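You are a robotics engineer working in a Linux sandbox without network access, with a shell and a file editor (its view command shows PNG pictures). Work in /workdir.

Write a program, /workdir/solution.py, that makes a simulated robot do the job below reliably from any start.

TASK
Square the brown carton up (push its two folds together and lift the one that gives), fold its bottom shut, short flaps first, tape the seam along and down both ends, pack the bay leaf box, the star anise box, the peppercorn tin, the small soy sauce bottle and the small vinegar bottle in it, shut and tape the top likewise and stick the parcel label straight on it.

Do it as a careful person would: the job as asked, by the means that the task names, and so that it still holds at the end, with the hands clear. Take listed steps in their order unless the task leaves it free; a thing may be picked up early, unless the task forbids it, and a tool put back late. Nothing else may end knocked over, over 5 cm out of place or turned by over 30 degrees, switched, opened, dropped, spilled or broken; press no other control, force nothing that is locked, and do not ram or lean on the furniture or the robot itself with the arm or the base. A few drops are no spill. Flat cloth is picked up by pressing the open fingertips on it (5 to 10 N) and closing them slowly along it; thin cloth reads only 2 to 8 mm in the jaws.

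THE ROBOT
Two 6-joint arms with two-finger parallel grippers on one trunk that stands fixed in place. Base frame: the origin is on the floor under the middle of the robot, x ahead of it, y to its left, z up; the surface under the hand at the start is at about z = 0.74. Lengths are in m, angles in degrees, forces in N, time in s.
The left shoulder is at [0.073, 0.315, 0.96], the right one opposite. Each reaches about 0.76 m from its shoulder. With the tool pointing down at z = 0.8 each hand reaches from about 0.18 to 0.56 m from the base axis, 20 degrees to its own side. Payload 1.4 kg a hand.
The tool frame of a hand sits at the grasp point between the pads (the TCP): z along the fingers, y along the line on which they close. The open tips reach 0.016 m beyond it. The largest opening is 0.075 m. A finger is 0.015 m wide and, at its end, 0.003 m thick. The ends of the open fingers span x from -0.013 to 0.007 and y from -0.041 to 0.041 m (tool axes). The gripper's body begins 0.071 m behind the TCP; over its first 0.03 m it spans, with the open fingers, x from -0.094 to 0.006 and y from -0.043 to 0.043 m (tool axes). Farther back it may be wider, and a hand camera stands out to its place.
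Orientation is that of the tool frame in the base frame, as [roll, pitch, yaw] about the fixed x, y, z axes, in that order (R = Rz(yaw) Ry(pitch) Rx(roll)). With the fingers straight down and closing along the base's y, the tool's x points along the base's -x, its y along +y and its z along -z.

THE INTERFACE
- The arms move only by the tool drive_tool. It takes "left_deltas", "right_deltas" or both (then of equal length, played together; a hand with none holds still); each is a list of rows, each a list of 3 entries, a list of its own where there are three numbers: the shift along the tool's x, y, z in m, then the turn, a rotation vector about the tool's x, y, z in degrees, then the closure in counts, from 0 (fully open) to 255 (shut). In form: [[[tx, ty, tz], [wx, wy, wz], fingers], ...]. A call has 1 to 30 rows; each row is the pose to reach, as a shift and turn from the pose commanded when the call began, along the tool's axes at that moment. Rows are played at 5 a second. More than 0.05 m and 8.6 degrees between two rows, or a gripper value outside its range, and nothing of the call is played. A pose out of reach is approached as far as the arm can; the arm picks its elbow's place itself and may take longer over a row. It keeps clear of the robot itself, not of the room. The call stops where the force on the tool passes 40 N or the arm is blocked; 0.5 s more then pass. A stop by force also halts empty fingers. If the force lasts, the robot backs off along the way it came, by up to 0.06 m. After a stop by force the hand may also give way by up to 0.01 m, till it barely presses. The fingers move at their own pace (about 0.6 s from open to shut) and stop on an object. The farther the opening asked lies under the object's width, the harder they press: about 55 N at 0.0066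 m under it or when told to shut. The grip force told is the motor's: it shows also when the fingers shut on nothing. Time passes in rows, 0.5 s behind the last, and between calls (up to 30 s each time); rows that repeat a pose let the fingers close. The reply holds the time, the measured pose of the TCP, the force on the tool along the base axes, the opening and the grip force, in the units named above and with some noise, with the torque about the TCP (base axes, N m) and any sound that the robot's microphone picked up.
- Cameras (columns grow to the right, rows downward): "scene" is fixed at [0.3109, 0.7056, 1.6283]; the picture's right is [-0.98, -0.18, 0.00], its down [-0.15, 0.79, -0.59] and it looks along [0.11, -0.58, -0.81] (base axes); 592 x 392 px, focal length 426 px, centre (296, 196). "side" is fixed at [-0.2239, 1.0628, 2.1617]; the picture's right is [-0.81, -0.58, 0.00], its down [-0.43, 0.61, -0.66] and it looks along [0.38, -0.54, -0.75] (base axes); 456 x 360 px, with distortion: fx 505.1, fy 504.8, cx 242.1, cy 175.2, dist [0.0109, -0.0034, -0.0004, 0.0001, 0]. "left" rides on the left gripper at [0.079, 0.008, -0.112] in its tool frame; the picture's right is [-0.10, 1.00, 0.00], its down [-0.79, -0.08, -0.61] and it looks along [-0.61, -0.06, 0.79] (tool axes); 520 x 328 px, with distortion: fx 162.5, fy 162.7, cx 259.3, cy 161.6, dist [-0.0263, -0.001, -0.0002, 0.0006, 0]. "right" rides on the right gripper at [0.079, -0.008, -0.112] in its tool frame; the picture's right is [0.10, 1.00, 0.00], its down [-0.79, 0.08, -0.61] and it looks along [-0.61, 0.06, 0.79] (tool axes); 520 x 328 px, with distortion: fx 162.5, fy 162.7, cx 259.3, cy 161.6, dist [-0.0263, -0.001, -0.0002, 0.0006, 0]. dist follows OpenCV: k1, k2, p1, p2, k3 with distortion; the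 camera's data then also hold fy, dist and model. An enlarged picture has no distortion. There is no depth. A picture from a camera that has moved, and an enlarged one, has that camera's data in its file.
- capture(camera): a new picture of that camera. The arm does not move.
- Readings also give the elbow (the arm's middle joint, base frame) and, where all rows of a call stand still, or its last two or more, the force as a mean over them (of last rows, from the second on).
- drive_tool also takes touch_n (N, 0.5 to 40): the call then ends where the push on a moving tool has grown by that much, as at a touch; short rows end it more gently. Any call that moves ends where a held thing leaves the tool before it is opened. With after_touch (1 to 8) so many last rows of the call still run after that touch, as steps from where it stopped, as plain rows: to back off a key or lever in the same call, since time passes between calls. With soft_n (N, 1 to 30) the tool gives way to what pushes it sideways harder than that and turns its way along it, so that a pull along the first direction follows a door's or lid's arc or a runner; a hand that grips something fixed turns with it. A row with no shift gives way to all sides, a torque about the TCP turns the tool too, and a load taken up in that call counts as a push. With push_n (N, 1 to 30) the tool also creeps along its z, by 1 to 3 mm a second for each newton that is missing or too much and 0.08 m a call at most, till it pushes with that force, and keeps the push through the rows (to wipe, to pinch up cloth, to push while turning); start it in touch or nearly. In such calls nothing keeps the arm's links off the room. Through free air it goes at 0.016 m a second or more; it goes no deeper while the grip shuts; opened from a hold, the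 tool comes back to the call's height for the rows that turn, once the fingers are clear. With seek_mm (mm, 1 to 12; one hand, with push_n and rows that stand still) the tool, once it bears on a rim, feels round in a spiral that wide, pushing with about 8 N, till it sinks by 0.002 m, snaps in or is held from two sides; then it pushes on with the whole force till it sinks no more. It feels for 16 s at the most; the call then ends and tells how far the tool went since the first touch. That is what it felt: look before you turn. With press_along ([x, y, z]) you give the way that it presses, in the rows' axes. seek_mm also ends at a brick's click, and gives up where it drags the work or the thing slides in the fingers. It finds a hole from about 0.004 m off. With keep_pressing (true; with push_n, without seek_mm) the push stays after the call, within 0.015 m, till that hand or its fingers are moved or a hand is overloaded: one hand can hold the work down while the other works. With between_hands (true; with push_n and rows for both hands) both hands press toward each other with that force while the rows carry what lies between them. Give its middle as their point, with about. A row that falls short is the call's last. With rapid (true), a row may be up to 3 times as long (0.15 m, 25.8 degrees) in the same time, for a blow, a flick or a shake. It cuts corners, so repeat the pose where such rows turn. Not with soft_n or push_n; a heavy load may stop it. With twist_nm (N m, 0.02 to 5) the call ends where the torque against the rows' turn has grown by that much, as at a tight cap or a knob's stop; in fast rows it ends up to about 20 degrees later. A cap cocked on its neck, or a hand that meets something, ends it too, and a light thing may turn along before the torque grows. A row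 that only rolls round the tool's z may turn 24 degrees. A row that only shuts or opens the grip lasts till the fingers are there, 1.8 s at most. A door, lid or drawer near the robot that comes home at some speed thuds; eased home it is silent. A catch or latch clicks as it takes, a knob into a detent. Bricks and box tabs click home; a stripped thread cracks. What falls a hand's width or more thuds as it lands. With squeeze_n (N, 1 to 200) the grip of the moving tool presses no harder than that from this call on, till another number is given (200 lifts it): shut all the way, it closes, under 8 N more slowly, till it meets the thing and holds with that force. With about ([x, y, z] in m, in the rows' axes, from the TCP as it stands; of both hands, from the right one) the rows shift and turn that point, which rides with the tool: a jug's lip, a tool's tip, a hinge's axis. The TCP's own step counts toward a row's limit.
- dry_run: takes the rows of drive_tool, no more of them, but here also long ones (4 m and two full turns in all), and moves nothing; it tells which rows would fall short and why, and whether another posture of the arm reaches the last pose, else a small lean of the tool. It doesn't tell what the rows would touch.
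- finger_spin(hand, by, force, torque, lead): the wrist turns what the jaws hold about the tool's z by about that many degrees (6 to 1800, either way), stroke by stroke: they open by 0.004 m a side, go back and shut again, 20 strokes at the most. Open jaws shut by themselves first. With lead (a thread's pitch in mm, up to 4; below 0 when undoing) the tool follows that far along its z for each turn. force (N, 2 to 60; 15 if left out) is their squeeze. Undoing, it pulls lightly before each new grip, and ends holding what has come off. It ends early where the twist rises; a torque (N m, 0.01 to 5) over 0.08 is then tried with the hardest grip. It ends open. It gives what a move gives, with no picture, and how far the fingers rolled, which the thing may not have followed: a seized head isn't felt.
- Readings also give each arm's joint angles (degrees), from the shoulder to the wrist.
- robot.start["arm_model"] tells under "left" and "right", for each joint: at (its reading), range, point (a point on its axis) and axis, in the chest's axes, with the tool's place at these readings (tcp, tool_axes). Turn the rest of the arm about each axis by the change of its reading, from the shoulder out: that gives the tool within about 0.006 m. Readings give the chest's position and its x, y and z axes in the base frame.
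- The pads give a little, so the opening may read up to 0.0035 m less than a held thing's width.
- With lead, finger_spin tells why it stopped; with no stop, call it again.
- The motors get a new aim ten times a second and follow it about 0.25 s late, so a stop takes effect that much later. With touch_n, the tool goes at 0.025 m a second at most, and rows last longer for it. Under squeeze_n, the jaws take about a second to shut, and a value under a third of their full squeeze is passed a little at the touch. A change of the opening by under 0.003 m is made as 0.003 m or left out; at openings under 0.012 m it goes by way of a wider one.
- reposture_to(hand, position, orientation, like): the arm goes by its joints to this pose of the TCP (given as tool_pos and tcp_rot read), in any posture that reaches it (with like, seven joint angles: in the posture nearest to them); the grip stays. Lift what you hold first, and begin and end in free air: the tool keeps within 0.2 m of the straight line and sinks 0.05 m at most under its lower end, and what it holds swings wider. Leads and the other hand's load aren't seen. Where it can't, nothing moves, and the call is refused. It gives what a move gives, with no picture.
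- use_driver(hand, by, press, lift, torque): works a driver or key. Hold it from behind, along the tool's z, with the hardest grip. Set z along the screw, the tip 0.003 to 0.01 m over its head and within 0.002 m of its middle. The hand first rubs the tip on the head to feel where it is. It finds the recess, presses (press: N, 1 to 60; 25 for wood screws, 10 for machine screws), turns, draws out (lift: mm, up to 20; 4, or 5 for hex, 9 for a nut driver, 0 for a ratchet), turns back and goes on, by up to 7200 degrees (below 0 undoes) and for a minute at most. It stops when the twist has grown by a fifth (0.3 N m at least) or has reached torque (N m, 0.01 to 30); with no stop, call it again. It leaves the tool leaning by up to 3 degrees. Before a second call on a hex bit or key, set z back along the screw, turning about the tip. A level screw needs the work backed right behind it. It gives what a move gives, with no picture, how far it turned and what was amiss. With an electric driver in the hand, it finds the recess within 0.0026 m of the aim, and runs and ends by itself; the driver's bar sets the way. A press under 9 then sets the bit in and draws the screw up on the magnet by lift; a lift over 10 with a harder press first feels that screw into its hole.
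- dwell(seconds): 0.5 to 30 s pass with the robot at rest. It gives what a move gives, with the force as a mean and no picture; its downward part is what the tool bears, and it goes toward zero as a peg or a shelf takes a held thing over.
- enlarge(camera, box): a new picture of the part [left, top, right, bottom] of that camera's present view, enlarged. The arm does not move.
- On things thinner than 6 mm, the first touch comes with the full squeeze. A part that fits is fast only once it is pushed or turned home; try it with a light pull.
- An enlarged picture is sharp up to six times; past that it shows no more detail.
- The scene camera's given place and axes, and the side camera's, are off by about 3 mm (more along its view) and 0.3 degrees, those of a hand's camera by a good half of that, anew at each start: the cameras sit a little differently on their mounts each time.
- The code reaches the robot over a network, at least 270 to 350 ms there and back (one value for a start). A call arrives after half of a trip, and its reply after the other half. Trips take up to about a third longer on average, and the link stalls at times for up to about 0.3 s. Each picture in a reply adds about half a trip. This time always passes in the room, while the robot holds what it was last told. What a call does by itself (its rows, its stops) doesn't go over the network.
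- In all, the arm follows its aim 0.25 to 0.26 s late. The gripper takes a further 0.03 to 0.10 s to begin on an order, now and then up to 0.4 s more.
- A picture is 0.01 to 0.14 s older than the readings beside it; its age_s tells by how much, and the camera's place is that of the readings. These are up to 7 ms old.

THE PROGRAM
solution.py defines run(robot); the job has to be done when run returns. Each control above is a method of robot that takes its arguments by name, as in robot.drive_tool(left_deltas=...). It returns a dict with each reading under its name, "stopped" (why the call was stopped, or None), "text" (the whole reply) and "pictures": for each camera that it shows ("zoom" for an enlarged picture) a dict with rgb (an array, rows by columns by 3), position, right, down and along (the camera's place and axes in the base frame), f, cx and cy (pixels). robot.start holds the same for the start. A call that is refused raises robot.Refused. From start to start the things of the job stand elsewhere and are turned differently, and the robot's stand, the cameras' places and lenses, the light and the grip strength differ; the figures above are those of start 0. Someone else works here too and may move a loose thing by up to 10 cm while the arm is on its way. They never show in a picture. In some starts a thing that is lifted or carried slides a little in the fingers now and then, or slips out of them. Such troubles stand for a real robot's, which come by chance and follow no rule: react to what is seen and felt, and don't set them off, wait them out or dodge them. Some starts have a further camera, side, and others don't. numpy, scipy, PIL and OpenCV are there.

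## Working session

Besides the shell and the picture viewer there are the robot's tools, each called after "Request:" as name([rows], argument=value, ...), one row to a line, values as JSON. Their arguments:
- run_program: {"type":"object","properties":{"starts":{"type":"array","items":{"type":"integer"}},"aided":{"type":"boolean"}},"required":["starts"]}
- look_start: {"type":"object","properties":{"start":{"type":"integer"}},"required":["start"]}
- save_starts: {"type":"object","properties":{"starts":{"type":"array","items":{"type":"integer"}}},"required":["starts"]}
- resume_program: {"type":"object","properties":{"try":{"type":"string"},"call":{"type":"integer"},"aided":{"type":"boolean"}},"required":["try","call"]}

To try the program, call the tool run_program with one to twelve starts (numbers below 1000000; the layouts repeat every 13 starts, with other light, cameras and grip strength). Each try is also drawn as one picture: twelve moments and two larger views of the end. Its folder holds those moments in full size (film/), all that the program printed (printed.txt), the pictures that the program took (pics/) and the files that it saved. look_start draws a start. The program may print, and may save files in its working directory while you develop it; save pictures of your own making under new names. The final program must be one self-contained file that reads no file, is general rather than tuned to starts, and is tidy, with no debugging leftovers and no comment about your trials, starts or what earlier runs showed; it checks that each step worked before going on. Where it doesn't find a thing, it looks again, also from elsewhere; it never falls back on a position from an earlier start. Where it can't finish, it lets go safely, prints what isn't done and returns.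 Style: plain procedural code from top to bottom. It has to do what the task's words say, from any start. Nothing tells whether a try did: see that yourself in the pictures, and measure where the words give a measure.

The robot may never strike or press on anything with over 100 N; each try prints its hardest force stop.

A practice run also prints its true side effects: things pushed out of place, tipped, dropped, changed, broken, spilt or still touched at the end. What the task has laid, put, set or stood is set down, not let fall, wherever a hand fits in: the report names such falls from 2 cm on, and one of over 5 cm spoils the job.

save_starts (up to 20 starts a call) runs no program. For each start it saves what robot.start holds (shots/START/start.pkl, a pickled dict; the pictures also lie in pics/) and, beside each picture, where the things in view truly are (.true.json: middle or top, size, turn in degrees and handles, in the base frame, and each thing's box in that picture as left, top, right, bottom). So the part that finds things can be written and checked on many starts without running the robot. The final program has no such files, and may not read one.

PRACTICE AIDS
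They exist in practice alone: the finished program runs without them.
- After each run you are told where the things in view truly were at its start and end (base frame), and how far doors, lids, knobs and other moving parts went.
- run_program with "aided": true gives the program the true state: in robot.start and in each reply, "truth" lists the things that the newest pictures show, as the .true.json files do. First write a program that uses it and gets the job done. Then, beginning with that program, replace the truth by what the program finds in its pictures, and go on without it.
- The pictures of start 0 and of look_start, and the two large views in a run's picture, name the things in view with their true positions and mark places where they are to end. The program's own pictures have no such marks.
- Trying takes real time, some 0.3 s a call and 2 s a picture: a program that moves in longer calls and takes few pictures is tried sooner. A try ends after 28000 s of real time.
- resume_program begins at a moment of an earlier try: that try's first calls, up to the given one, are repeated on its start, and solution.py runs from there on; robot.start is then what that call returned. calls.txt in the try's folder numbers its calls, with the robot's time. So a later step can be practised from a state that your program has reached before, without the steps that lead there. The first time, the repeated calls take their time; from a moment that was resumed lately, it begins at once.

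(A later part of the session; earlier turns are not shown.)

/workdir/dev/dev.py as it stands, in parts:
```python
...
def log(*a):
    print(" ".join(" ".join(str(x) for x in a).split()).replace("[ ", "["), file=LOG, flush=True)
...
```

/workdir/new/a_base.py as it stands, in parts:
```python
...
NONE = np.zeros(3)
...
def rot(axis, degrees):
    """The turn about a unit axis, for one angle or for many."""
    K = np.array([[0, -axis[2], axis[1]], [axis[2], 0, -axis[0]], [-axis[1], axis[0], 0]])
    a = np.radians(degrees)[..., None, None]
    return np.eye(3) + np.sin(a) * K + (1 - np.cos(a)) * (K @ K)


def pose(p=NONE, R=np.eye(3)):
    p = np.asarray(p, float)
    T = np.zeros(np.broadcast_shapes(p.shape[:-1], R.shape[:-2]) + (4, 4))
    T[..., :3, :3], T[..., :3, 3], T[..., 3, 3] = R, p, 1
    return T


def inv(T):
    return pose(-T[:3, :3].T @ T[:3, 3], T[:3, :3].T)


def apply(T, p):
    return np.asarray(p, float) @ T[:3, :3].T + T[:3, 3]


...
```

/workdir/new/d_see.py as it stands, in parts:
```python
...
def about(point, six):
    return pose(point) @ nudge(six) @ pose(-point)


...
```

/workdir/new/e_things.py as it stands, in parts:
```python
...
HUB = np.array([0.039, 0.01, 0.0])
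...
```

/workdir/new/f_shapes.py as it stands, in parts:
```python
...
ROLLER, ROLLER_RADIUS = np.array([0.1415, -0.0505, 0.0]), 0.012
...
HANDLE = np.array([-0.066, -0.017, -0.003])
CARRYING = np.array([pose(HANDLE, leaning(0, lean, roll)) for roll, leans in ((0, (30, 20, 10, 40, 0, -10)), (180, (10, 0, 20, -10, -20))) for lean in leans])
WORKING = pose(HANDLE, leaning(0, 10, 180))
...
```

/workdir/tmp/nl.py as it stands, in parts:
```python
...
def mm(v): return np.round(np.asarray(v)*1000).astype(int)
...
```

```bash
cd /workdir; awk '/SECOND/{f=1} f' runs/111_start96/log.txt | cut -c1-150 | awk '/roll \[/{n++; if(n%7!=3 && !(n>28 && n<36)) next} {print}' | head -44; grep -h "seen gun" runs/111_start96/log.txt | head -4; ls runs/111_start96/rec*; cat new/h_gun.py
```

```text
SECOND
carton [480 -182] moved [-2 2] 0 0.23/1.00/354 miss [1 0] -0
seen gun [0.299 -0.642 0.769] 7 0.55 miss [-16 -8] -1 [0.56 0.33 0.25 0.18]
gun grip [0 0 -1] [-0.4 0.2 -0.1] 0.0217
carton [482 -184] moved [2 -2] 0 0.23/0.52/292 miss [2 -1] -1
carton [482 -183] moved [0 1] 0 0.26/0.45/297 miss [2 -1] -1
pinch ('left', 0.0025, array([0, -2, 4])) c=[479 -182 913] y=53 t=91 lw=90 B:l96,r87,f44,b51 T:l-0
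carton [444 -162] moved [4 -2] 1 0.26/0.47/293 miss [2 -1] -0
roof [-5 3 4] c=[443 -160 911] y=46 t=90 lw=90 B:l96,r90,f90,b90 T:l-0
anchored right [0.012 2.686]
roll [-126 -5] 86 2 at [-2 -121 -6] trim [6 0 7] true [61 -127 -8] box [0 2]
roll [-117 41] 86 5.8 at [2 -112 40] trim [12 0 21] true [63 -124 37] box [0 2]
roll [-99 64] 86 6.4 at [0 -97 64] trim [-2 0 0] true [67 -95 67] box [0 -2]
roll [-19 64] 75 5 at [0 -19 66] trim [0 4 0] true [65 -18 67] box [0 -2]
roll [70 64] 40 5 at [2 73 70] trim [-9 -6 0] true [70 73 74] box [-2 -2]
anchored left [0.017 2.722]
roll [85 70] 40 6 at [-20 67 66] trim [5 6 0] true [51 59 67] box [-9 -1]
roll [93 70] 40 6 at [-20 74 68] trim [19 19 0] true [50 62 66] box [-9 -1]
roll [101 70] 40 5.5 at [-21 80 69] trim [24 25 0] true [47 66 65] box [-9 -1]
roll [109 70] 40 3.5 at [-16 92 72] trim [24 26 0] true [48 77 66] box [-9 -1]
roll [118 73] 40 0 at [-11 101 82] trim [21 28 -7] true [48 87 76] box [-9 -1]
roll [146 70] 40 0 at [-14 120 84] trim [17 32 -16] true [46 106 79] box [-9 -1]
FAILED the tape gun does not get over the carton's edge [' step()', ' File "solution.py", line 2797, in twice', ' ~~~~~~~~~~^^', ' tape_down(tape_alon
last: ['left_joint angles: [36.3, 34.7, 0.0, 91.7, 24.2, 72.1, 1.9]', 'right_joint angles: [85.5, -6.3, 0.0, 136.2, -39.5, 144.7, -52.4]', "right join
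said 1011.4 stopped in row 1 (right hand): the force on the tool passed its limit at 40 N (the readings are from after the stop); the commanded pose i
carton [441 -168] moved [0 -9] 1 0.19/0.54/285 0.25/0.47/307 miss [2 -3] -0 OTHER WAY
seen gun [0.321 -0.653 0.769] 5 0.48 miss [-10 -9] -1 [0.49 0.45 0.17 0.12]
seen gun [0.316 -0.651 0.769] 6 0.6 miss [-15 -7] 0 [0.57 0.36 0.3 0.23]
gun grip [0 0 -2] [-0.7 -0.1 -0.2] 0.0217
carton [441 -168] moved [0 0] 0 0.26/0.47/291 miss [2 -3] -0
roof [-4 3 4] c=[439 -165 911] y=47 t=90 lw=89 B:l96,r90,f90,b90 T:l-0
roll [-146 -5] 86 0 at [-3 -143 -12] trim [2 -2 4] true [-13 -146 -16] box [0 4] stops so far: 1, the hardest at 40 N
roll [-119 23] 86 6.4 at [0 -115 20] trim [5 0 15] true [-10 -127 17] box [0 4] heard: rip stops so far: 1, the hardest at 40 N
roll [-92 64] 86 2.5 at [4 -95 67] trim [0 1 0] true [-6 -98 64] box [0 2] stops so far: 1, the hardest at 40 N
roll [-56 64] 79 5 at [0 -62 66] trim [0 3 0] true [-7 -64 64] box [0 2] heard: rip stops so far: 1, the hardest at 40 N
roll [70 64] 40 5 at [0 70 66] trim [4 4 0] true [-8 65 64] box [0 2] heard: rip stops so far: 1, the hardest at 40 N
roll [146 42] 40 0 at [2 148 48] trim [1 2 -2] true [-4 146 44] box [-1 2] stops so far: 1, the hardest at 40 N
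roll [100 5] 40 7.2 at [1 95 4] trim [9 0 -1] true [0 126 -2] box [16 -22] stops so far: 1, the hardest at 40 N
carton [470 -171] moved [30 -5] 10 0.32/0.40/276 0.20/0.49/283 miss [3 -1] -1
tape [22 21 21 21 21 21 21 20 21 20 19 14 13 14 16 20 20 21 21]
SECOND
carton [469 -171] moved [-1 1] 0 0.32/0.52/314 miss [2 0] -1
seen gun [0.323 -0.657 0.769] 5 0.56 miss [-13 -9] -0 [0.56 0.26 0.22 0.21]
gun grip [-1 1 -2] [-0.4 -0.1 -0.4] 0.0217
seen gun [0.4 -0.349 0.769] 1 0.78 miss [-17 -3] -0 [0.65 0.59 0.56 0.32]
seen gun [0.401 -0.349 0.769] 1 0.74 miss [-16 -3] 0 [0.68 0.49 0.47 0.41]
seen gun [0.29 -0.635 0.769] 9 0.6 miss [-15 -9] -1 [0.56 0.34 0.24 0.23]
seen gun [0.299 -0.642 0.769] 7 0.55 miss [-16 -8] -1 [0.56 0.33 0.25 0.18]
runs/111_start96/rec01.pkl
runs/111_start96/rec02.pkl
runs/111_start96/rec03.pkl
runs/111_start96/rec04.pkl
runs/111_start96/rec05.pkl
# ---------------------------------------------------------------- taking the tape gun and laying it down

def gun_room(G, grips):
    """The room that the right hand has for gripping the gun, at one or many places and with one or many grips."""
    blocks = room("gun")
    return np.minimum(*[ease("right", T, blocks, (), 0.06) for T in (G @ grips, backed(G @ grips, 0.085))])


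def take_gun(choose):
    """Grips the lying gun by its handle, with the grip that choose() gives, and lifts it."""
    for _ in range(5):
        grip = choose()
        travel("right", backed(S["things"]["gun"] @ grip, 0.085), room(), 0.06)
        if not look_again("gun", ["right"]):
            continue
        T = S["things"]["gun"] @ grip
        go("right", backed(T, 0.04), step=0.02)
        settle("right", backed(T, 0.04))
        go("right", told("right") @ pose([0, 0, 0.04]), step=0.015)
        jaws("right", 0.0, squeeze_n=200)
        log("  gun grip", mm(here("right")[:3, 3] - T[:3, 3]), rotvec(T[:3, :3].T @ here("right")[:3, :3]).round(1), width("right"))  #dbg
        if 0.018 < width("right") < 0.026 and close(here("right"), T, 0.009, 2.5):
            S.setdefault("gun's home", S["things"]["gun"])
            hold("right", "gun", grip, GUN_BALLS)
            return go("right", moved(T, 0.01 * UP), moved(T, 0.05 * UP), step=0.015)
        jaws("right", 0.06)
        go("right", backed(T, 0.085))
        anchor("right")
    raise Trouble("the tape gun could not be gripped")


def lay_gun(G):
    T = G @ S["held"]["right"]["grip"]
    travel("right", moved(T, 0.05 * UP), room())
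    go("right", moved(T, 0.012 * UP), step=0.015)
    settle("right", moved(T, 0.012 * UP), 1)
    empty("right")
    S["things"]["gun"] = G
    go("right", moved(told("right"), -0.014 * UP), step=0.004)
    jaws("right", 0.06)
    go("right", backed(told("right"), 0.08), step=0.02)


def carrying_grip(G):
    """The grip for taking the gun from where it lies to G."""
    score = np.minimum(gun_room(S["things"]["gun"], CARRYING), gun_room(G, CARRYING))
    k = (np.minimum(score, 0.8) - 0.015 * np.arange(len(score))).argmax()
    log("  carry grip", k, "score", score[k].round(2))  #dbg
    return CARRYING[k]


def parking_place():
    """A place out of the way where the gun can be carried to and then be gripped for work."""
    (near, right), C = S["edges"], S["things"]["carton"]
    G = flat_poses(lattice((near + 0.02, right + 0.05), (0.6, 0.0), 0.02, np.arange(-180, 180, 10)), GUN_LYING)
    balls = G[:, None, :3, 3] + GUN_BALLS[:, :3] @ G[:, :3, :3].transpose(0, 2, 1)
    hub = G[:, :3, 3] + G[:, :3, :3] @ HUB
    busy = [] if S["upper"] else [block(C, [-0.18, -0.4, 0], [0.14, 0.11, 0.1])]
    clear = (gaps(balls, room("gun")[1:] + busy) - GUN_BALLS[:, 3]).min(1)
    aside = np.linalg.norm(balls[..., :2] - [0.46, S.setdefault("middle", C[1, 3] - 0.08)], axis=2).min(1)
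    inside = np.minimum(hub[:, 0] - near, hub[:, 1] - right - 0.02)
    score = np.minimum(np.minimum(clear / 0.035, (inside - 0.03) / 0.04), 1)
    for further in (lambda: gun_room(G, WORKING), lambda: np.max([np.minimum(gun_room(G, grip), first) for grip, first in zip(CARRYING, gun_room(S["things"]["gun"], CARRYING))], 0)):
        G, score, aside, inside = (v[score > min(0.3, score.max() - 0.1)] for v in (G, score, aside, inside))
        score = np.minimum(score, further() / 0.8)
    k = (score + np.minimum(aside, 0.42) / 0.3 + inside).argmax()
    log("  parking", G[k, :2, 3], round(yaw_of(G[k])), "score", score[k].round(2), "aside", aside[k].round(2))  #dbg
    return G[k]


def park_gun():
    def choose():
        S["parking"] = parking_place()
        return carrying_grip(S["parking"])

    take_gun(choose)
    lay_gun(S["parking"])


def return_gun():
    home = S["gun's home"]
    take_gun(lambda: carrying_grip(home))
    lay_gun(home)
    look_again("gun", ["right"])
    if not close(S["things"]["gun"], home, 0.03, 15):
        raise Trouble("the tape gun does not lie in its place")
    rest(*HANDS)
```

```bash
cd /workdir; head -12 runs/111_start96/log.txt | cut -c1-170; for s in 1001 96 91 92 130 131 99 1005; do python3 - $s <<'E'
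import sys,re,numpy as np
P=[]
for l in open(f'/workdir/runs/111_start{sys.argv[1]}/log.txt'):
    m=re.match(r'roll \[(-?\d+) (-?\d+)\] (\d+) ([\d.]+) at \[(-?\d+) (-?\d+) (-?\d+)\].*true \[(-?\d+) (-?\d+) (-?\d+)\] box \[(-?\d+) (-?\d+)\]',l)
    if m:
        v=np.array(m.groups(),float)
        if v[0]==-146: P.append([])
        if P: P[-1].append(v)
for p in P:
    p=np.array(p); e=p[:,7:10]+np.c_[p[:,10:12],np.zeros(len(p))]-p[:,4:7]
    print(sys.argv[1],len(p),'err start',e[1].astype(int),'mid',e[min(22,len(p)-1)].astype(int),'end',e[-6].astype(int),'box end',p[-1,10:12].astype(int),'min wall',int(p[-10:,5].min()))
E
done
```

```text
NO SIDE
flaws 3393 2431 [-0.2 0.4 -0.1 3.3 -1.6 -0.1] [0.3 0.3 -0.4 4.8 1.1 -0.6] []
seen carton [0.385 -0.003 0.74 ] -8 1.27 miss [-13 -3] -0 [0.62 0.3 ]
seen board [0.603 -0.098 0.745] -87 0.65 [0.55 0.54 0.5 0.48]
seen gun [0.4 -0.349 0.769] 1 0.78 miss [-17 -3] -0 [0.65 0.59 0.56 0.32]
seen label [0.432 -0.514 0.815] -90 0.88 miss [-12 -4] 0 [0.82 0.82 0.82 0.81]
seen tray [0.51 0.317 0.752] 159 0.65 [0.64 0.61 0.32 0.31]
seen bay leaf box [0.573 0.368 0.76 ] 158 0.74 miss [-15 -3] -1 [0.53 0.53 0.53 0.32]
seen star anise box [0.53 0.246 0.764] 158 0.66 miss [-12 -3] -1 [0.6 0.6 0.6 0.35]
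seen small soy sauce bottle [0.51 0.437 0.784] 0 0.8 miss [-13 -1] -159 [0.66 0.65 0.65 0.63]
seen small vinegar bottle [0.475 0.339 0.784] 0 0.6 miss [-11 -1] -159 [0.47 0.46 0. 0. ]
seen peppercorn tin [0.438 0.238 0.772] 0 0.8 miss [-13 -3] -159 [0.72 0.72 0.72 0.67]
1001 48 err start [-4  2 -8] mid [-4  0 -4] end [ 8  1 -5] box end [ 3 -8] min wall 116
1001 48 err start [-2  2 -3] mid [-4  2 -1] end [11  6 -4] box end [  4 -22] min wall 95
96 48 err start [18  1 -7] mid [21 -4 -4] end [40 -2 -8] box end [  6 -48] min wall 84
96 37 err start [63  0 -3] mid [63 -1  1] end [ 59 -15  -4] box end [-7 -1] min wall 56
96 48 err start [-9  2 -3] mid [-9  1 -2] end [15  9 -6] box end [ 16 -22] min wall 95
96 48 err start [-13   2  -3] mid [-10   2  -1] end [11  9 -7] box end [  9 -26] min wall 90
91 48 err start [-2  4 -5] mid [-2  1 -2] end [10  8 -5] box end [ 2 -8] min wall 109
91 48 err start [-3  5 -3] mid [-4  3  0] end [12 11 -3] box end [ 3 -7] min wall 108
92 48 err start [ -1  -2 -11] mid [ 0 -7 -6] end [ 9 -1 -9] box end [ 4 -7] min wall 119
92 48 err start [-5 -2  0] mid [-2 -1  2] end [11  6 -1] box end [  4 -11] min wall 108
130 48 err start [ 9  0 -4] mid [11 -3 -2] end [30  1 -5] box end [  5 -27] min wall 96
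130 48 err start [-4  3 -5] mid [-4 -1 -2] end [14  7 -7] box end [  9 -28] min wall 93
131 48 err start [-2 -3 -3] mid [-4 -2  0] end [ 9  4 -4] box end [  3 -18] min wall 103
131 48 err start [-5  0 -2] mid [-5 -4  1] end [ 3  6 -3] box end [-3 -2] min wall 117
99 48 err start [ 2 -5  1] mid [ 3 -4  4] end [12  4  1] box end [  2 -14] min wall 106
99 48 err start [-1 -3 -4] mid [-2 -7 -2] end [ 6  2 -4] box end [ 4 -5] min wall 117
1005 48 err start [0 7 0] mid [1 1 2] end [ 8  9 -1] box end [  4 -11] min wall 105
1005 53 err start [ 1  8 -3] mid [ 2  4 -2] end [42  5 -3] box end [ 20 -56] min wall 64
```

```bash
cd /workdir; sed -n 40,66p new/f_shapes.py; grep -n "^def \|^[A-Z_]* = " new/d_see.py new/e_things.py new/g_room.py | cut -c1-170
```

```text
def tipped(xy, yaw, tip, lift=0.0):
    """The carton resting on the table, from lying with its upper flaps toward the robot (tip 0) to standing (tip 90)."""
    return pose([*xy, TABLE + ON_FLAPS * sin(tip) + ON_SIDE * cos(tip) + lift], rot(UP, yaw) @ rot(Y, tip - 90))


ROLLER, ROLLER_RADIUS = np.array([0.1415, -0.0505, 0.0]), 0.012
GUN_WEIGHT, GUN_MIDDLE, GUN_LYING = 4.0, np.array([0.02, 0.0, 0.0]), TABLE + 0.029
GUN_BALLS = np.vstack([beads([-0.14, -0.017, 0], [-0.04, -0.017, 0], 0.017), [[*(HUB + 0.027 * rot(UP, a)[0]), 0.029] for a in range(0, 360, 60)],
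                       beads(ROLLER - 0.017 * UP, ROLLER + 0.017 * UP, ROLLER_RADIUS, n=3), beads([0.105, -0.025, -0.011], [0.105, -0.025, 0.011], 0.018, n=2)])
HANDLE = np.array([-0.066, -0.017, -0.003])
CARRYING = np.array([pose(HANDLE, leaning(0, lean, roll)) for roll, leans in ((0, (30, 20, 10, 40, 0, -10)), (180, (10, 0, 20, -10, -20))) for lean in leans])
WORKING = pose(HANDLE, leaning(0, 10, 180))


def gun_blocks(G):
    return [block(G, [-0.1535, -0.028, -0.018], [-0.026, -0.006, 0.018]), block(G, [-0.03, -0.045, -0.029], [0.092, 0.063, 0.029]),
            block(G, [0.09, -0.063, -0.029], [0.154, -0.01, 0.029])]


def rolling(y, z, slope):
    """The gun, in the carton's frame, with its roller over the seam at y and z and its handle rising at a slope toward +y."""
    R = rot(UP, -90) @ rot(Y, slope) @ rot(X, 90)
    return pose([0, y, z] - R @ ROLLER, R)


new/d_see.py:3:LENS = np.array([0.079, 0.0, -0.112])
new/d_see.py:6:def about(point, six):
new/d_see.py:10:def camera_pose(picture):
new/d_see.py:18:def robot_balls():
new/d_see.py:28:def develop(camera, given, read, balls):
new/d_see.py:54:def look(camera, middle=None, radius=0.2):
new/d_see.py:72:def project(picture, points):
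new/d_see.py:78:def rays(picture, uv):
new/d_see.py:83:def on_level(picture, uv, z):
new/d_see.py:88:def sample(image, uv, how=cv2.INTER_LINEAR):
new/d_see.py:95:def in_sight(picture, points):
new/d_see.py:102:SURVEY = [(14, 20, 89, 62, 118, 101), (-23, 34, 94, 73, 54, 70), (-21, 22, 112, 14, 24, 41), (-23, 49, 73, 75, 22, 6),
new/d_see.py:104:VIEWS = [aim([0, 0, -1], X)] + [aim([a, b, -0.3], -UP) for a, b in ((1, 0), (0, 1), (0, -1), (-1, 0))]
new/d_see.py:105:ARM_DOUBT = [0.008] * 3 + [0.05] * 3 + [0.005] * 3 + [0.007, 0.02, 0.007] + [0.0025] * 3 + [0.004] * 3
new/d_see.py:106:STAND_DOUBT = [0.0035] * 3 + [0.005] * 3
new/d_see.py:109:def landmarks(picture):
new/d_see.py:133:def skew(a, b, base):
new/d_see.py:139:def same_marks(pictures):
new/d_see.py:156:def set_flaws(flaws):
new/d_see.py:163:def tip_height(T):
new/d_see.py:167:def solve_flaws(pictures, rows, touches=()):
new/d_see.py:195:def open_cameras():
new/d_see.py:204:def measure_arms():
new/e_things.py:3:def patch(colour, middle, u, v, step=0.005):
new/e_things.py:11:def brick(colour, low, high, faces="xXyYZ", step=0.005):
new/e_things.py:20:def frame_of(colour, low, high, wide, z=0.0):
new/e_things.py:27:def turned(profile, middle=NONE, step=0.004):
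new/e_things.py:42:def spice_box(colour, size):
new/e_things.py:47:def weighed(probes, factor):
new/e_things.py:51:def bottle(cap, contents):
new/e_things.py:56:COLOURS = ["bright", "white", "green", "blue", "red", "orange", "roll", "purple", "dark", "wood", "table", "other", "dull"]
new/e_things.py:57:GOODS = {
new/e_things.py:65:HUB = np.array([0.039, 0.01, 0.0])
new/e_things.py:66:GUN_PROBES = np.vstack([brick("red", [-0.1535, -0.028, -0.018], [-0.03, -0.006, 0.018], "xyYZ", 0.006),
new/e_things.py:69:LABEL_PROBES = brick("bright", [-0.038, -0.057, -0.001], [0.038, 0.057, 0], "Z")
new/e_things.py:70:HALF_LABEL_PROBES = np.vstack([LABEL_PROBES, weighed(frame_of("dull", [-0.038, -0.057], [0.038, 0.057], 0.012), 2)])
new/e_things.py:71:HALF_LABEL_PROBES = HALF_LABEL_PROBES[HALF_LABEL_PROBES[:, 1] > 0]
new/e_things.py:72:FEEDER_PROBES = np.vstack([brick("dark", [-0.058, -0.026, -0.075], [0.058, 0.082, 0], "xXY", 0.012), brick("dark", [-0.058, 0.059, -0.01], [0.058, 0.08
new/e_things.py:74:TRAY_PROBES = np.vstack([frame_of("purple", [-0.08, -0.14], [0.08, 0.14], 0.013), frame_of("wood", [-0.1, -0.16], [0.1, 0.16], 0.008)])
new/e_things.py:75:BOARD = pose(NONE, aim([-sin(60), 0, cos(60)], UP))
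new/e_things.py:76:BOARD_PROBES = np.vstack([frame_of("white", [-0.2, 0.012], [0.2, 0.293], 0.012), frame_of("other", [-0.212, 0], [0.212, 0.305], 0.02),
new/e_things.py:78:TABLE_GRID = np.stack([*np.meshgrid(np.arange(0.3, 0.75, 0.01), np.arange(-0.6, 0.65, 0.01))], -1).reshape(-1, 2)
new/e_things.py:81:def ramp(value, none, full):
new/e_things.py:85:def colours(picture):
new/e_things.py:111:def hue_at(picture, uv, colour):
new/e_things.py:116:def fineness(picture, place):
new/e_things.py:122:def best_views(pictures, places, count):
new/e_things.py:129:def colour_match(picture, probes, T):
new/e_things.py:140:def best_of(score, guess, spread, rounds=7, n=150):
new/e_things.py:151:def flat_poses(numbers, z):
new/e_things.py:155:def lattice(low, high, step, yaws):
new/e_things.py:159:def peaks(numbers, scores, count, gap):
new/e_things.py:168:def beside(numbers, old):
new/e_things.py:173:def find(pictures, probes, z, low, high, yaws, step=0.012, rest=np.eye(4), old=None):
new/e_things.py:197:CELLS = CORNER + CELL * np.stack(np.meshgrid(np.arange(340), np.arange(720), indexing="ij"), -1)
new/e_things.py:200:def from_above(pictures, z, values):
new/e_things.py:211:def table_edges(pictures):
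new/e_things.py:219:def dark_lines(picture, uv, seen):
new/e_things.py:225:def flat_fits(pictures, low, high, height):
new/e_things.py:243:def find_flat(pictures, low, high, old):
new/g_room.py:3:TABLE_LENGTH = 1.3
new/g_room.py:4:SHAPES = {"board": ([-0.212, 0, -0.1], [0.212, 0.305, 0.003]), "feeder": ([-0.06, -0.028, -0.075], [0.06, 0.085, -0.001]),
new/g_room.py:9:def known_blocks(*but):
new/g_room.py:20:def room(*but):
new/g_room.py:27:def glance(place, radius=0.2, hands=HANDS):
new/g_room.py:37:def without(picture, blocks):
new/g_room.py:48:def over_table(picture):
new/g_room.py:54:def find_good(name, pictures, low, high, step, any_way):
new/g_room.py:68:def search(name, pictures, near=None, within=0.13, step=0.012, any_way=False):
new/g_room.py:89:def find_all(pictures):
new/g_room.py:103:def survey():
new/g_room.py:114:def lookout(hand, place, facing=UP):
new/g_room.py:124:def look_out(hands, place):
new/g_room.py:132:def has_stayed(name, T, stations):
new/g_room.py:140:def look_again(name, hands=HANDS):
```

```bash
cd /workdir; sed -n 18,100p new/d_see.py; sed -n 65,68p new/e_things.py; sed -n 85,150p new/e_things.py; sed -n 27,36p new/g_room.py; cat tmp/nl.py
```

```text
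def robot_balls():
    balls = []
    for hand in HANDS:
        T = here(hand)
        q, _, links = postures(ARM[hand], T[None])
        points = forward(ARM[hand], q[0])[1]
        balls += [carried(T, hand_balls(width(hand))), np.column_stack([links[0], LINK_RADII]), beads(points[0], points[1], 0.06), beads(points[1], points[2], 0.045)]
    return np.vstack(balls)


def develop(camera, given, read, balls):
    """A picture without distortion, with its camera's true pose and, for each pixel, how far one sees before the robot is in the way."""
    rgb, f, cx, cy = np.ascontiguousarray(given["rgb"]), given["f"], given["cx"], given["cy"]
    valid = np.ones(rgb.shape[:2], np.uint8)
    if given.get("dist") is not None:
        lens = np.array([[f, 0, cx], [0, given["fy"], cy], [0, 0, 1]])
        cx, cy, size = cx + 20, cy + 10, (rgb.shape[1] + 40, rgb.shape[0] + 20)
        maps = cv2.initUndistortRectifyMap(lens, np.array(given["dist"], float), None, np.array([[f, 0, cx], [0, f, cy], [0, 0, 1]]), size, cv2.CV_32FC1)
        rgb, valid = cv2.remap(rgb, *maps, cv2.INTER_CUBIC, borderMode=cv2.BORDER_REPLICATE), cv2.remap(valid, *maps, cv2.INTER_NEAREST)
    axes = Rot.from_matrix(np.column_stack([given["right"], given["down"], given["along"]])).as_matrix()
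    picture = dict(camera=camera, rgb=rgb, f=f, centre=np.array([cx, cy]), given=pose(given["position"], axes), read=read)
    picture["T"] = camera_pose(picture)
    h, w = valid.shape
    ways = rays(picture, np.stack(np.meshgrid(np.arange(0, w, 3) + 1, np.arange(0, h, 3) + 1), -1)).astype(np.float32)
    sight = np.full(ways.shape[:2], 9.0, np.float32)
    for ball in balls:
        to = (ball[:3] - picture["T"][:3, 3]).astype(np.float32)
        if to @ to > (ball[3] + 0.03) ** 2:
            along = ways @ to
            hit = (along > 0) & (to @ to - along ** 2 < (ball[3] + 0.004) ** 2)
            sight[hit] = np.minimum(sight[hit], along[hit])
    sight = cv2.erode(sight, np.ones((3, 3), np.uint8)).repeat(3, 0).repeat(3, 1)[:h, :w]
    picture["sight"] = sight * cv2.erode(valid, np.ones((5, 5), np.uint8), borderValue=0)
    return picture


def look(camera, middle=None, radius=0.2):
    """A new picture; a fixed camera is enlarged on a place if one is given."""
    if middle is None or camera in HANDS:
        reply = S["robot"].capture(camera=camera)
        given = reply["pictures"][camera]
    else:
        whole = S["whole"][camera]
        uv, distance = project(whole, middle)
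        size = np.array(whole["size"], float)
        half = size / 2 * min(2 * whole["f"] * radius / distance / size[1], 0.99)
        uv = np.clip(uv - whole["shift"], half, size - half)
        reply = S["robot"].enlarge(camera=camera, box=[round(v) for v in np.r_[uv - half, uv + half]])
        given = reply["pictures"]["zoom"]
    picture = develop(camera, given, read_pose(camera) if camera in HANDS else None, robot_balls())
    after_look(reply, picture)  #dbg
    return picture


def project(picture, points):
    """Pixels and distances of points."""
    d = (np.asarray(points) - picture["T"][:3, 3]) @ picture["T"][:3, :3]
    return picture["centre"] + picture["f"] * d[..., :2] / np.maximum(d[..., 2:], 1e-3), np.linalg.norm(d, axis=-1)


def rays(picture, uv):
    xy = (np.asarray(uv) - picture["centre"]) / picture["f"]
    return unit(np.concatenate([xy, np.ones_like(xy[..., :1])], -1)) @ picture["T"][:3, :3].T


def on_level(picture, uv, z):
    way, eye = rays(picture, uv), picture["T"][:3, 3]
    return eye + way * (z - eye[2]) / np.minimum(way[..., 2:], -1e-3)


def sample(image, uv, how=cv2.INTER_LINEAR):
    """An image's values at pixels; zero outside it."""
    flat = np.clip(uv.reshape(-1, 2), -9, 9999).astype(np.float32)
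    padded = np.concatenate([flat, np.zeros((-len(flat) % 256 or 256, 2), np.float32)]).reshape(-1, 256, 2)
    return cv2.remap(image, padded, None, how).reshape((-1,) + image.shape[2:])[:len(flat)].reshape(uv.shape[:-1] + image.shape[2:])


def in_sight(picture, points):
    uv, distance = project(picture, points)
    return sample(picture["sight"], uv, cv2.INTER_NEAREST) > distance + 0.01


# ---------------------------------------------------------------- measuring the arms
HUB = np.array([0.039, 0.01, 0.0])
GUN_PROBES = np.vstack([brick("red", [-0.1535, -0.028, -0.018], [-0.03, -0.006, 0.018], "xyYZ", 0.006),
                        turned([("red", 0.037, 0.028, 0, 0.028)], HUB, 0.006),
                        weighed(turned([("roll", 0.053, -0.022, 0.053, 0.025), ("roll", 0.053, 0.025, 0.04, 0.025)], HUB, 0.006), 0.4)])
def colours(picture):
    """For each of the colours a map of how much of it there is; the table's wood is the standard for hue and brightness."""
    if "colours" not in picture:
        logs = np.log(cv2.GaussianBlur(picture["rgb"].astype(np.float32), (0, 0), 0.7) + 8)
        hues = np.dstack([logs[..., 0] - logs[..., 1], logs[..., 2] - logs[..., 1], logs.mean(2)])
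        spots = np.column_stack([TABLE_GRID, np.full(len(TABLE_GRID), TABLE)])
        wood = sample(hues, project(picture, spots[in_sight(picture, spots)])[0])
        wood = wood[(np.abs(wood[:, 0] - 0.28) < 0.17) & (np.abs(wood[:, 1] + 0.39) < 0.17)]
        known = S.setdefault("wood", {})
        if len(wood) > 150:
            known[picture["camera"]] = np.r_[np.median(wood[:, :2], 0), np.percentile(wood[:, 2], 60)]
        a, b, light = (hues - known.get(picture["camera"], [0.27, -0.39, 4.8])).astype(np.float32).transpose(2, 0, 1)
        grey = ramp(np.hypot(a + 0.18, b - 0.29), 0.25, 0.14)
        maps = dict(
            bright=ramp(light, -0.1, 0.2) * ramp(b - a, 0.12, 0.25), white=grey * ramp(light, -0.85, -0.5),
            green=ramp(a, -0.25, -0.38) * ramp(b + a, 0.05, -0.1), blue=ramp(b, 0.42, 0.55) * ramp(a, -0.15, -0.28),
            red=ramp(a, 0.03, 0.15) * ramp(a + b, 0.25, 0.45) * ramp(b - a, 0.4, 0.2), orange=ramp(a, 0.08, 0.2) * ramp(b, 0.25, 0.1),
            roll=ramp(a - b, 0.08, 0.25), purple=ramp(b, 0.38, 0.52) * ramp(a, -0.2, -0.08),
            dark=ramp(light, -0.1, -0.35) * ramp(b, 0, 0.12) * ramp(b, 0.58, 0.45), wood=ramp(np.hypot(a, b), 0.26, 0.14))
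        maps["table"] = maps["wood"] * ramp(light, -0.65, -0.4)
        maps["other"] = 1 - maps["white"] * ramp(light, -0.3, 0)
        maps["dull"] = 1 - maps["bright"]
        picture["colours"] = np.vstack([(255 * maps[name]).astype(np.uint8) for name in COLOURS])
    return picture["colours"]


def hue_at(picture, uv, colour):
    """From -1 (not this colour) to 1, at some pixels."""
    return sample(colours(picture), uv + np.multiply.outer(colour, [0, len(picture["rgb"])])) / np.float32(127.5) - 1


def fineness(picture, place):
    """How much a picture counts for something at this place, by the size of its pixels and the doubt about its camera."""
    distance = project(picture, place)[1]
    return 1 / (2 * (distance / picture["f"]) ** 2 + (0.002 + 0.003 * distance) ** 2)


def best_views(pictures, places, count):
    """The few pictures that show some places best, each with its share of the say."""
    weights = np.array([(in_sight(picture, places).mean() + 0.01) * fineness(picture, places.mean(0)) for picture in pictures])
    best = np.argsort(-weights)[:count]
    return [(pictures[k], weights[k] / weights[best].sum()) for k in best]


def colour_match(picture, probes, T):
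    """How well a picture agrees with a thing's probes at each of many poses, from -1 to 1; the more is hidden, the nearer to 0."""
    turn = T[:, :3, :3].transpose(0, 2, 1)
    places = T[:, None, :3, 3] + probes[:, :3] @ turn
    uv, distance = project(picture, places)
    facing = ((probes[:, 3:6] @ turn) * (picture["T"][:3, 3] - places)).sum(-1) / distance
    weight = probes[:, 6] * np.maximum(facing - 0.1, 0)
    seen = sample(picture["sight"], uv, cv2.INTER_NEAREST) > distance + 0.01
    return (weight * seen * hue_at(picture, uv, probes[:, 7])).sum(1) / ((weight * (0.5 + 0.5 * seen)).sum(1) + 0.03 * probes[:, 6].sum())


def best_of(score, guess, spread, rounds=7, n=150):
    """Improves a guess of some numbers by trying many near it; returns them with their score."""
    dice, guess, cover = np.random.default_rng(0), np.array(guess, float), np.diag(np.square(spread))
    for _ in range(rounds):
        tries = dice.multivariate_normal(guess, cover, n)
        tries[0] = guess
        good = tries[np.argsort(-score(tries))[:n // 8]]
        guess, cover = good.mean(0), 0.25 * cover + np.cov(good.T)
    return guess, score(guess[None])[0]


def glance(place, radius=0.2, hands=HANDS):
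    """Pictures of a place from the fixed cameras and from those hands that see it."""
    pictures = [look(camera, place, radius) for camera in S["whole"]]
    for hand in hands:
        lens = here(hand) @ pose(LENS)
        if unit(place - lens[:3, 3]) @ lens[:3, :3] @ [-0.61, 0, 0.79] > 0.55:
            pictures.append(look(hand))
    return pictures


import glob,pickle,json,sys,time,os
for f in sorted(glob.glob('/workdir/new/[a-y]_*.py')): exec(compile(open(f).read(),f,'exec'))
np.set_printoptions(precision=3,suppress=True,linewidth=220)
log=print; D={}
st=pickle.load(open('/workdir/shots/0/start.pkl','rb')); load_arms(st)
def layout(n):
    D={}
    for f in glob.glob(f'/workdir/shots/{n}/pics/*.true.json'):
        for t in json.load(open(f))['things']: D[t['name']]=t
    if 'brown carton' not in D:
        t=D['brown carton inside']; D['brown carton']=dict(centre=list(np.round(np.array(t['top'])+rot(UP,t['yaw']+90)@[0.044,0,-0.076],3)),yaw=t['yaw'])
    return D
def rawpic(path):
    c=json.load(open(path.replace('.png','.json'))); c={k:(np.array(v) if isinstance(v,list) else v) for k,v in c.items()}
    c['rgb']=cv2.imread(path)[...,::-1].copy(); return c
LAY=pickle.load(open('/workdir/tmp/L.pkl','rb'))
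def lay_things(n):
    D=LAY[n]; t=D['brown carton']; C=placed(*t['centre'][:2],TABLE,t['yaw']+90); TH={'carton':C}
    g=D.get('red tape gun'); TH['gun']=placed(*g['centre'][:2],GUN_LYING,g['yaw']) if g else C@placed(0,-0.345,0.029,0)
    l=D['parcel label']; TH['label']=placed(*l['centre'][:2],0.815,l['yaw'])
    TH['board']=pickle.load(open('/workdir/tmp/boards.pkl','rb'))[n]
    for k,gd in GOODS.items():
        if k in D: TH[k]=placed(*D[k]['centre'][:2],0.744+gd['size'][2]/2,D[k]['yaw'])
    return TH
def lay_blocks(TH,but=()):
    bl=[block(pose(),[0.2,-1,0.6],[1.2,1,TABLE]),block(TH['label'],[-0.06,-0.03,-0.075],[0.06,0.087,0.0]),block(TH['label'],[-0.038,-0.057,-0.002],[0.038,0,0.0]),block(TH['board'],[-0.16,-0.21,-0.05],[0.16,0.21,0.003])]
    bl[-1]=block(TH['board'],[-0.212,0,-0.1],[0.212,0.305,0.003])
    if 'gun' not in but: bl+=gun_blocks(TH['gun'])
    return bl+[block(TH[k],-g['size']/2,g['size']/2) for k,g in GOODS.items() if k in TH and k not in but]
def mm(v): return np.round(np.asarray(v)*1000).astype(int)
def resume(run,n):
    state,arm,read,d=pickle.load(open(glob.glob(f'/workdir/runs/{run}*/ck{n}.pkl')[0],'rb')); S.update(state); ARM.update(arm); READ.update(read)
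def why(hand,T,blocks,balls=(),opening=0.0,load=None):
    q,r,links=postures(ARM[hand],T[None]); own=hand_balls(opening)
    if load is not None: own=np.vstack([own,load])
    P=np.vstack([apply(T,own[:,:3]),links[0]]); R=np.r_[own[:,3],LINK_RADII]; out=[]
    for i,b in enumerate(list(blocks)+TRUNK):
        g=gaps(P,[b])-R; out.append((g.min(),f'block{i}',g.argmin()))
    for i,b in enumerate(balls):
        g=np.linalg.norm(P-b[:3],axis=1)-R-b[3]; out.append((g.min(),f'ball{i}',g.argmin()))
    return f"q={q[0].round()} room={r[0]:.0f} "+' '.join(f"{n}:{g*1000:.0f}@{('link%d'%(k-len(own))) if k>=len(own) else mm(own[k,:3])}" for g,n,k in sorted(out)[:3])
def offpics(run, ns):
    """pictures of a run rebuilt from pics/ (call resume first); hands without a picture in the set count as absent"""
    d=glob.glob(f'/workdir/runs/{run}*')[0]; raws=[]; reads={}
    for n in ns:
        for f in glob.glob(f'{d}/pics/{n:03d}_*.png'):
            c=rawpic(f); cam=f.split('_')[-1][:-4]
            if cam=='zoom': cam=min(S['whole'],key=lambda k:np.linalg.norm(S['whole'][k]['given'][:3,3]-c['position']))
            if cam in HANDS:
                s=SIDE[cam]; M=pose([0.079,0.008*s,-0.112],Rot.from_matrix(np.column_stack([[-0.10*s,1,0],[-0.79,-0.08*s,-0.61],[-0.61,-0.06*s,0.79]])).as_matrix())
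                reads[cam]=pose(c['position'],Rot.from_matrix(np.column_stack([c['right'],c['down'],c['along']])).as_matrix())@inv(M)
            raws.append((cam,c,n))
    balls=[np.zeros((0,4))]
    for hand,R in reads.items():
        T=truly(hand,R); q,_,links=postures(ARM[hand],T[None]); points=forward(ARM[hand],q[0])[1]
        balls+=[carried(T,hand_balls(0.06)),np.column_stack([links[0],LINK_RADII]),beads(points[0],points[1],0.06),beads(points[1],points[2],0.045)]
    return [dict(develop(cam,c,reads.get(cam),np.vstack(balls)),n=n) for cam,c,n in raws]
def search_seen(*a): pass
def true_miss(*a): return ''
def parts(picture, probes, T):
    places=apply(T,probes[:,:3]); uv,dist=project(picture,places); facing=((probes[:,3:6]@T[:3,:3].T)*(picture['T'][:3,3]-places)).sum(-1)/dist
    w=probes[:,6]*np.maximum(facing-0.1,0); seen=sample(picture['sight'],uv,cv2.INTER_NEAREST)>dist+0.01; h=hue_at(picture,uv,probes[:,7]); out=[]
    for c in np.unique(probes[:,7]):
        k=probes[:,7]==c; out.append(f"{COLOURS[int(c)]} w={w[k].sum()/w.sum():.2f} seen={(w*seen)[k].sum()/(w[k].sum()+1e-9):.2f} hue={(w*seen*h)[k].sum()/((w*seen)[k].sum()+1e-9):.2f}")
    return ' | '.join(out)
```

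```bash
cd /workdir/tmp; cat > t22.py <<'E'
from nl import *
s=-1
M=pose([0.079,0.008*s,-0.112],Rot.from_matrix(np.column_stack([[-0.10*s,1,0],[-0.79,-0.08*s,-0.61],[-0.61,-0.06*s,0.79]])).as_matrix())
for name,grip in (('work',WORKING),('carry0',CARRYING[0])):
  print(name)
  for a in (0,5,-5):
    P=about(HANDLE,[0]*6) if 0 else pose(HANDLE)@pose(NONE,rot(Y,a))@pose(-HANDLE)
    pts=np.array([HUB+[0,0,0.028],ROLLER+[0,0,0.024],[-0.1535,-0.017,0.018],[-0.03,-0.017,0.018]])
    t=apply(inv(grip)@P,pts); c=apply(inv(M),t)
    print(a,mm(t).tolist(),(np.array([259,162])+162.5*c[:,:2]/c[:,2:]).round().tolist())
E
python3 t22.py; cd ..; ls -d runs/05[6-9]* runs/06* runs/07* 2>/dev/null | tr '\n' ' '; df -h /workdir | tail -1
```

```text
work
0 [[109, -27, -12], [209, 34, 9], [-83, 0, -36], [39, 0, -14]] [[216.0, -72.0], [711.0, -1279.0], [251.0, 245.0], [265.0, 118.0]]
5 [[109, -27, -3], [207, 34, 28], [-79, 0, -43], [40, 0, -11]] [[221.0, -62.0], [511.0, -690.0], [251.0, 251.0], [266.0, 114.0]]
-5 [[107, -27, -22], [209, 34, -9], [-85, 0, -29], [38, 0, -18]] [[210.0, -80.0], [1994.0, -5020.0], [251.0, 239.0], [265.0, 122.0]]
carry0
0 [[-106, 27, 26], [-193, -34, 80], [65, 0, -62], [-42, 0, 0]] [[271.0, 209.0], [232.0, 211.0], [281.0, 98.0], [255.0, 189.0]]
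5 [[-104, 27, 35], [-185, -34, 97], [60, 0, -67], [-42, 0, 3]] [[271.0, 202.0], [233.0, 201.0], [280.0, 123.0], [255.0, 187.0]]
-5 [[-108, 27, 16], [-199, -34, 63], [70, 0, -56], [-42, 0, -4]] [[271.0, 216.0], [231.0, 220.0], [282.0, 75.0], [255.0, 192.0]]
runs/056_start13 runs/057_start13 runs/058_start13 runs/059_start13 runs/060_start13 runs/061_start13 runs/062_start13 runs/063_start13 runs/064_start13 runs/064_start16 runs/064_start3 runs/066_start0 runs/067_start0 runs/067_start1 runs/067_start8 runs/068_start0 runs/069_start0 runs/070_start0 runs/071_start0 runs/072_start0 runs/073_start0 runs/074_start0 runs/075_start0 runs/076_start0 runs/077_start0 runs/078_start0 runs/079_start0 /dev/vda        252G   25G   57G  31% /
```

```bash
cd /workdir
cat new/n_label.py; grep -h "label" runs/109_start13[01]/log.txt | cut -c1-150
```

```text
# ---------------------------------------------------------------- the label

LABEL_BALLS = np.array([[x, y, -0.02 - y / 3, 0.02] for x in (-0.025, 0.025) for y in (-0.03, 0, 0.03)])
DABS = np.array([tip_at(NONE, leaning(way, tilt, roll)) for way in (0, 90, 180, 270) for tilt in (10, 20, 30) for roll in ((90, -90) if way % 180 else (0, 180))])
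PRESSES = np.array([tip_at(0.03 * Y, leaning(way, tilt, roll)) for way in range(0, 360, 45) for tilt in (22, 38) for roll in range(0, 360, 90)])


def label_spot(turn):
    """The label's place in the carton's frame: in the middle of the near flap, along the seam."""
    return placed(-0.034, 0, TOP, turn)


def label_grip(skew, flip, tilt):
    """The tool's pose, in the label's frame, for pinching its free end."""
    return tip_at([0.025 * sin(skew), -0.045 - 0.004 * sin(skew) ** 2, 0], leaning(90 + skew, 90 - tilt, 90 * flip))


def label_options():
    """Ways to pinch the label on its feeder and to lay it, as (skew, flip, tilt, turn), with the room for each pinch."""
    options = np.array(list(itertools.product(range(-90, 91, 15), (1, -1), (8, 16, 24, 32, 40), (0, 180))))
    T = S["things"]["label"] @ np.array([label_grip(*option[:3]) for option in options])
    return options, np.min([ease("right", one, room("label"), (), 0.03) for one in (T, backed(T, 0.05), moved(T, 0.06 * UP))], 0)


def laying(option, height=0.0):
    """The tool's pose over the carton; a pinch that is both skewed and tilted turns the label in the jaws, which is made up for."""
    skew, flip, tilt, turn = option
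    twist = math.degrees((1 - cos(tilt)) / 2 * sin(2 * skew))
    return moved(label_spot(turn - twist) @ label_grip(skew, flip, 26), (height + 0.004) * UP)


def drawn_out(T, out, up):
    return moved(T, up * UP - out * unit(T[:3, 2] * (X + Y)))


def laying_ways(options):
    """The tool's poses, in the carton's frame, for laying the label, for coming to it and for leaving it."""
    return [np.array([drawn_out(laying(option), out, up) for option in options]) for out, up in ((0, 0), (0, 0.07), (0.04, 0.04))]


def holding(B, option):
    """The left hand's pose, in the carton's frame, for holding the label down while the right hand lets it go, and the room it has."""
    poses = label_spot(option[3]) @ PRESSES
    score = press_room(B, poses, room("carton"), np.vstack([outline("right", B @ T[0]) for T in laying_ways([option])]))
    return poses[score.argmax()], score.max()


def dab_room(L):
    """The room that each hand has for each way of dabbing all over a label at L."""
    corners = [L @ pose([x, y, z]) @ DABS for x in (-0.026, 0.026) for y in (-0.05, 0.05) for z in (0, 0.05)]
    return np.array([np.min([ease(hand, T, room("carton")) for T in corners], 0) for hand in HANDS])


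def label_flaws(options):
    return np.abs(options[:, 0]) / 500 + np.maximum(options[:, 2] - 20, 0) / 100


def sliding(B, then):
    return [B @ pose(WAIST)] + line(B @ pose(WAIST), then @ pose(WAIST), 0.02, 5.0)


def labelling_place(B, nip_choice):
    """A place off the gun's home where the right hand can lay the label on the carton."""
    options, score = label_options()
    score = np.minimum(score, 0.7) - label_flaws(options)
    options = np.unique(options[score > score.max() - 0.1] * [1, 1, 0, 1], axis=0)
    ways = laying_ways(options)
    needs = [("right", T, 0.012, None) for T in ways]
    needs += [(hand, pose(WAIST + 0.035 * SIDE[hand] * X) @ nip_choice[hand][0], WIDE, None) for hand in HANDS]

    def further(then):
        laid = np.min([ease("right", then @ T, room("carton"), (), 0.012) for T in ways], 0)
        laid = max(min(laid[k], holding(then, options[k])[1]) for k in np.argsort(-laid)[:3])
        tighter = [score.max() for hand, score in nip_scores(nip_choice, sliding(B, then)).items() if score.max() < nip_choice[hand][2].max() - 0.03]
        return min(*tighter, dab_room(then @ label_spot(0)).max(), laid, 0.75) - np.dot(apart(B, then), [0.25, 0.0008])

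    return best_place(needs, ON_BOTTOM, np.arange(0, 141, 10), further, 0.025, avoid=[block(S["gun's home"], [-0.19, -0.08, -0.03], [0.16, 0.07, 0.1])])[0]


def shift_carton():
    then = S["things"]["carton"] = carry(WAIST, labelling_place, sliding)
    rest(*HANDS)
    find_carton()
    log("  shifted", truth_line("shifted"))  #dbg
    if not close(S["things"]["carton"], then, 0.03, 15):
        raise Trouble("the carton has not come along")


def label_on(T, least):
    """The label's pose if the half away from its free end lies flat near the pose T and shows that clearly, else None."""
    found, score = find(glance(T[:3, 3], 0.12), HALF_LABEL_PROBES, T[2, 3], T[:2, 3] - 0.04, T[:2, 3] + 0.04, yaw_of(T) + np.arange(-24, 25, 6), 0.008)
    log("  label on", mm((inv(T) @ found)[:2, 3]), round(yaw_of(inv(T) @ found), 1), round(score, 2), true_miss("label", found))  #dbg
    return found if score > least and close(found, T, 0.045, 30) else None


def label_option():
    """The best way to pinch the label and to lay it on the carton where that stands."""
    B, (options, score) = S["things"]["carton"], label_options()
    for T in laying_ways(options):
        score = np.minimum(score, ease("right", B @ T, room("carton"), (), 0.012))
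    few = np.argsort(label_flaws(options) - np.minimum(score, 0.7))[:12]
    options, score = options[few], np.minimum(score[few], [holding(B, option)[1] for option in options[few]])
    k = (np.minimum(score, 0.7) - label_flaws(options)).argmax()
    log("  label grip", options[k], score[k].round(2))  #dbg
    return options[k]


def take_label():
    """Pinches the label's free end and peels it off the feeder; returns how it is pinched."""
    S["things"].setdefault("label", S["things"]["feeder"])
    for _ in range(5):
        option = label_option()
        grip = label_grip(*option[:3])
        travel("right", backed(S["things"]["label"] @ grip, 0.055), room(), 0.03)
        stayed = look_again("label", ["right"])
        L = S["things"]["feeder"] = S["things"]["label"]
        if not stayed:
            continue
        go("right", backed(L @ grip, 0.035), step=0.012)
        settle("right", backed(L @ grip, 0.035), 3)
        go("right", told("right") @ pose([0, 0, 0.035]), step=0.01)
        settle("right", L @ grip, 3)
        jaws("right", 0.0, squeeze_n=40)
        go("right", *[moved(told("right"), up * UP - back * L[:3, 1]) for up, back in ((0.02, 0.008), (0.09, 0.02))], step=0.008)
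        S["load"]["right"] = carried(inv(grip), LABEL_BALLS)
        travel("right", S["things"]["carton"] @ laying(option, 0.085), room("label"))
        if label_on(L, 0.6) is None:
            S["things"].pop("label")
            return option
        S["load"]["right"] = None
    raise Trouble("the label could not be taken")


def lay_label(option):
    """Lowers the label on its spot and shifts it there until it lies straight; the left hand holds it down while the right one lets go."""
    if not find_carton(()):
        travel("right", S["things"]["carton"] @ laying(option, 0.085), room())
    B = aimed = S["things"]["carton"]
    for height in (0.085, 0.06, 0.04, 0.025, 0.012, 0.004, 0.0):
        servo({"right": effort(B @ laying(option, height))})
    spot = S["label spot"] = label_spot(option[3])
    S["load"]["right"], hold = None, holding(B, option)[0]
    travel("left", moved(B @ hold, 0.05 * UP), room(), 0.0)
    shot("laid", "left")  #dbg
    for _ in range(2):
        lies = label_on(B @ spot, 0.8)
        if lies is None or close(lies, B @ spot, 0.016, 5):
            break
        aimed = B @ spot @ inv(lies) @ aimed
        for height in (0.015, 0.015, 0.004, 0.0):
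            servo({"right": effort(aimed @ laying(option, height))})
        with contextlib.suppress(Trouble):
            find_carton(())
        B = S["things"]["carton"]
    press_down(B @ hold, 9)
    jaws("right", 0.012)
    go("right", drawn_out(told("right"), 0.028, 0), drawn_out(told("right"), 0.04, 0.04), step=0.006)
    shot("let go", "left")  #dbg
    go("left", here("left"), moved(here("left"), 0.05 * UP), step=0.015)


def put_label():
    if "label spot" not in S:
        lay_label(take_label())


def press_label():
    """Presses the label on with the fingertips, from its middle outward; rubbing would drag the carton."""
    L = S["things"]["carton"] @ S["label spot"]
    score = dab_room(L)
    h, k = np.unravel_index(score.argmax(), score.shape)
    hand, dab = HANDS[h], DABS[k]
    log("  dab", hand, k, score[h, k].round(2))  #dbg
    rest(OTHER[hand])
    travel(hand, L @ pose(0.045 * UP) @ dab, room(), 0.0)
    for x in (0, 0.026, -0.026):
        for y in (0, 0.016, 0.033, 0.049, -0.016, -0.033, -0.049):
            over, down = L @ pose([x, y, 0.01]) @ dab, L @ pose([x, y, 0]) @ dab
            servo({hand: effort(over)}, 0.02)
            play({hand: [moved(T, S["trim"][hand]) for T in [down] + [pushing(hand, down, -7 * UP)] * 3 + [over]]})
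    go(hand, moved(told(hand), 0.04 * UP))
    rest(hand)
    find_carton()
    lies = label_on(S["things"]["carton"] @ S["label spot"], 0.4)
    shot("labelled", "scene", radius=0.14)  #dbg
    if lies is None or apart(lies, S["things"]["carton"] @ S["label spot"])[1] > 8:
        raise Trouble("the label does not lie straight on the carton")


seen label [0.458 -0.458 0.815] -94 0.89 miss [-3 1] 0 [0.73 0.66 0.64 0.44]
label grip [45 1 32 180] 0.69
seen label [0.455 -0.457 0.815] -95 0.86 miss [-6 2] -1 [0.74 0.74 0.73 0.71]
label on [-1 -44] 21.2 0.28 miss [-77 -354] 15
label on [-3 14] 9.6 0.69 miss [1 -1] 8
CHECK 11 lay the label on it t=1767.7 cpu=205 12:33 308MB
label on [-4 5] 0.8 0.92 miss [-7 2] 0
CHECK 12 press the label on t=1862.6 cpu=208 12:35 308MB
seen label [0.487 -0.418 0.815] -90 0.88 miss [-7 -8] 0 [0.62 0.61 0.61 0.52]
label grip [-30 -1 24 180] 0.67
seen label [0.483 -0.415 0.815] -90 0.84 miss [-11 -5] 0 [0.7 0.7 0.68 0.68]
label on [-17 -43] 34.6 0.05 miss [-50 -335] 29
label on [7 4] -3.1 0.75 miss [-5 -4] -1
CHECK 11 lay the label on it t=1669.4 cpu=176 12:31 285MB
label on [5 4] -0.8 0.89 miss [-6 -6] 1
CHECK 12 press the label on t=1763.1 cpu=178 12:33 285MB
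```

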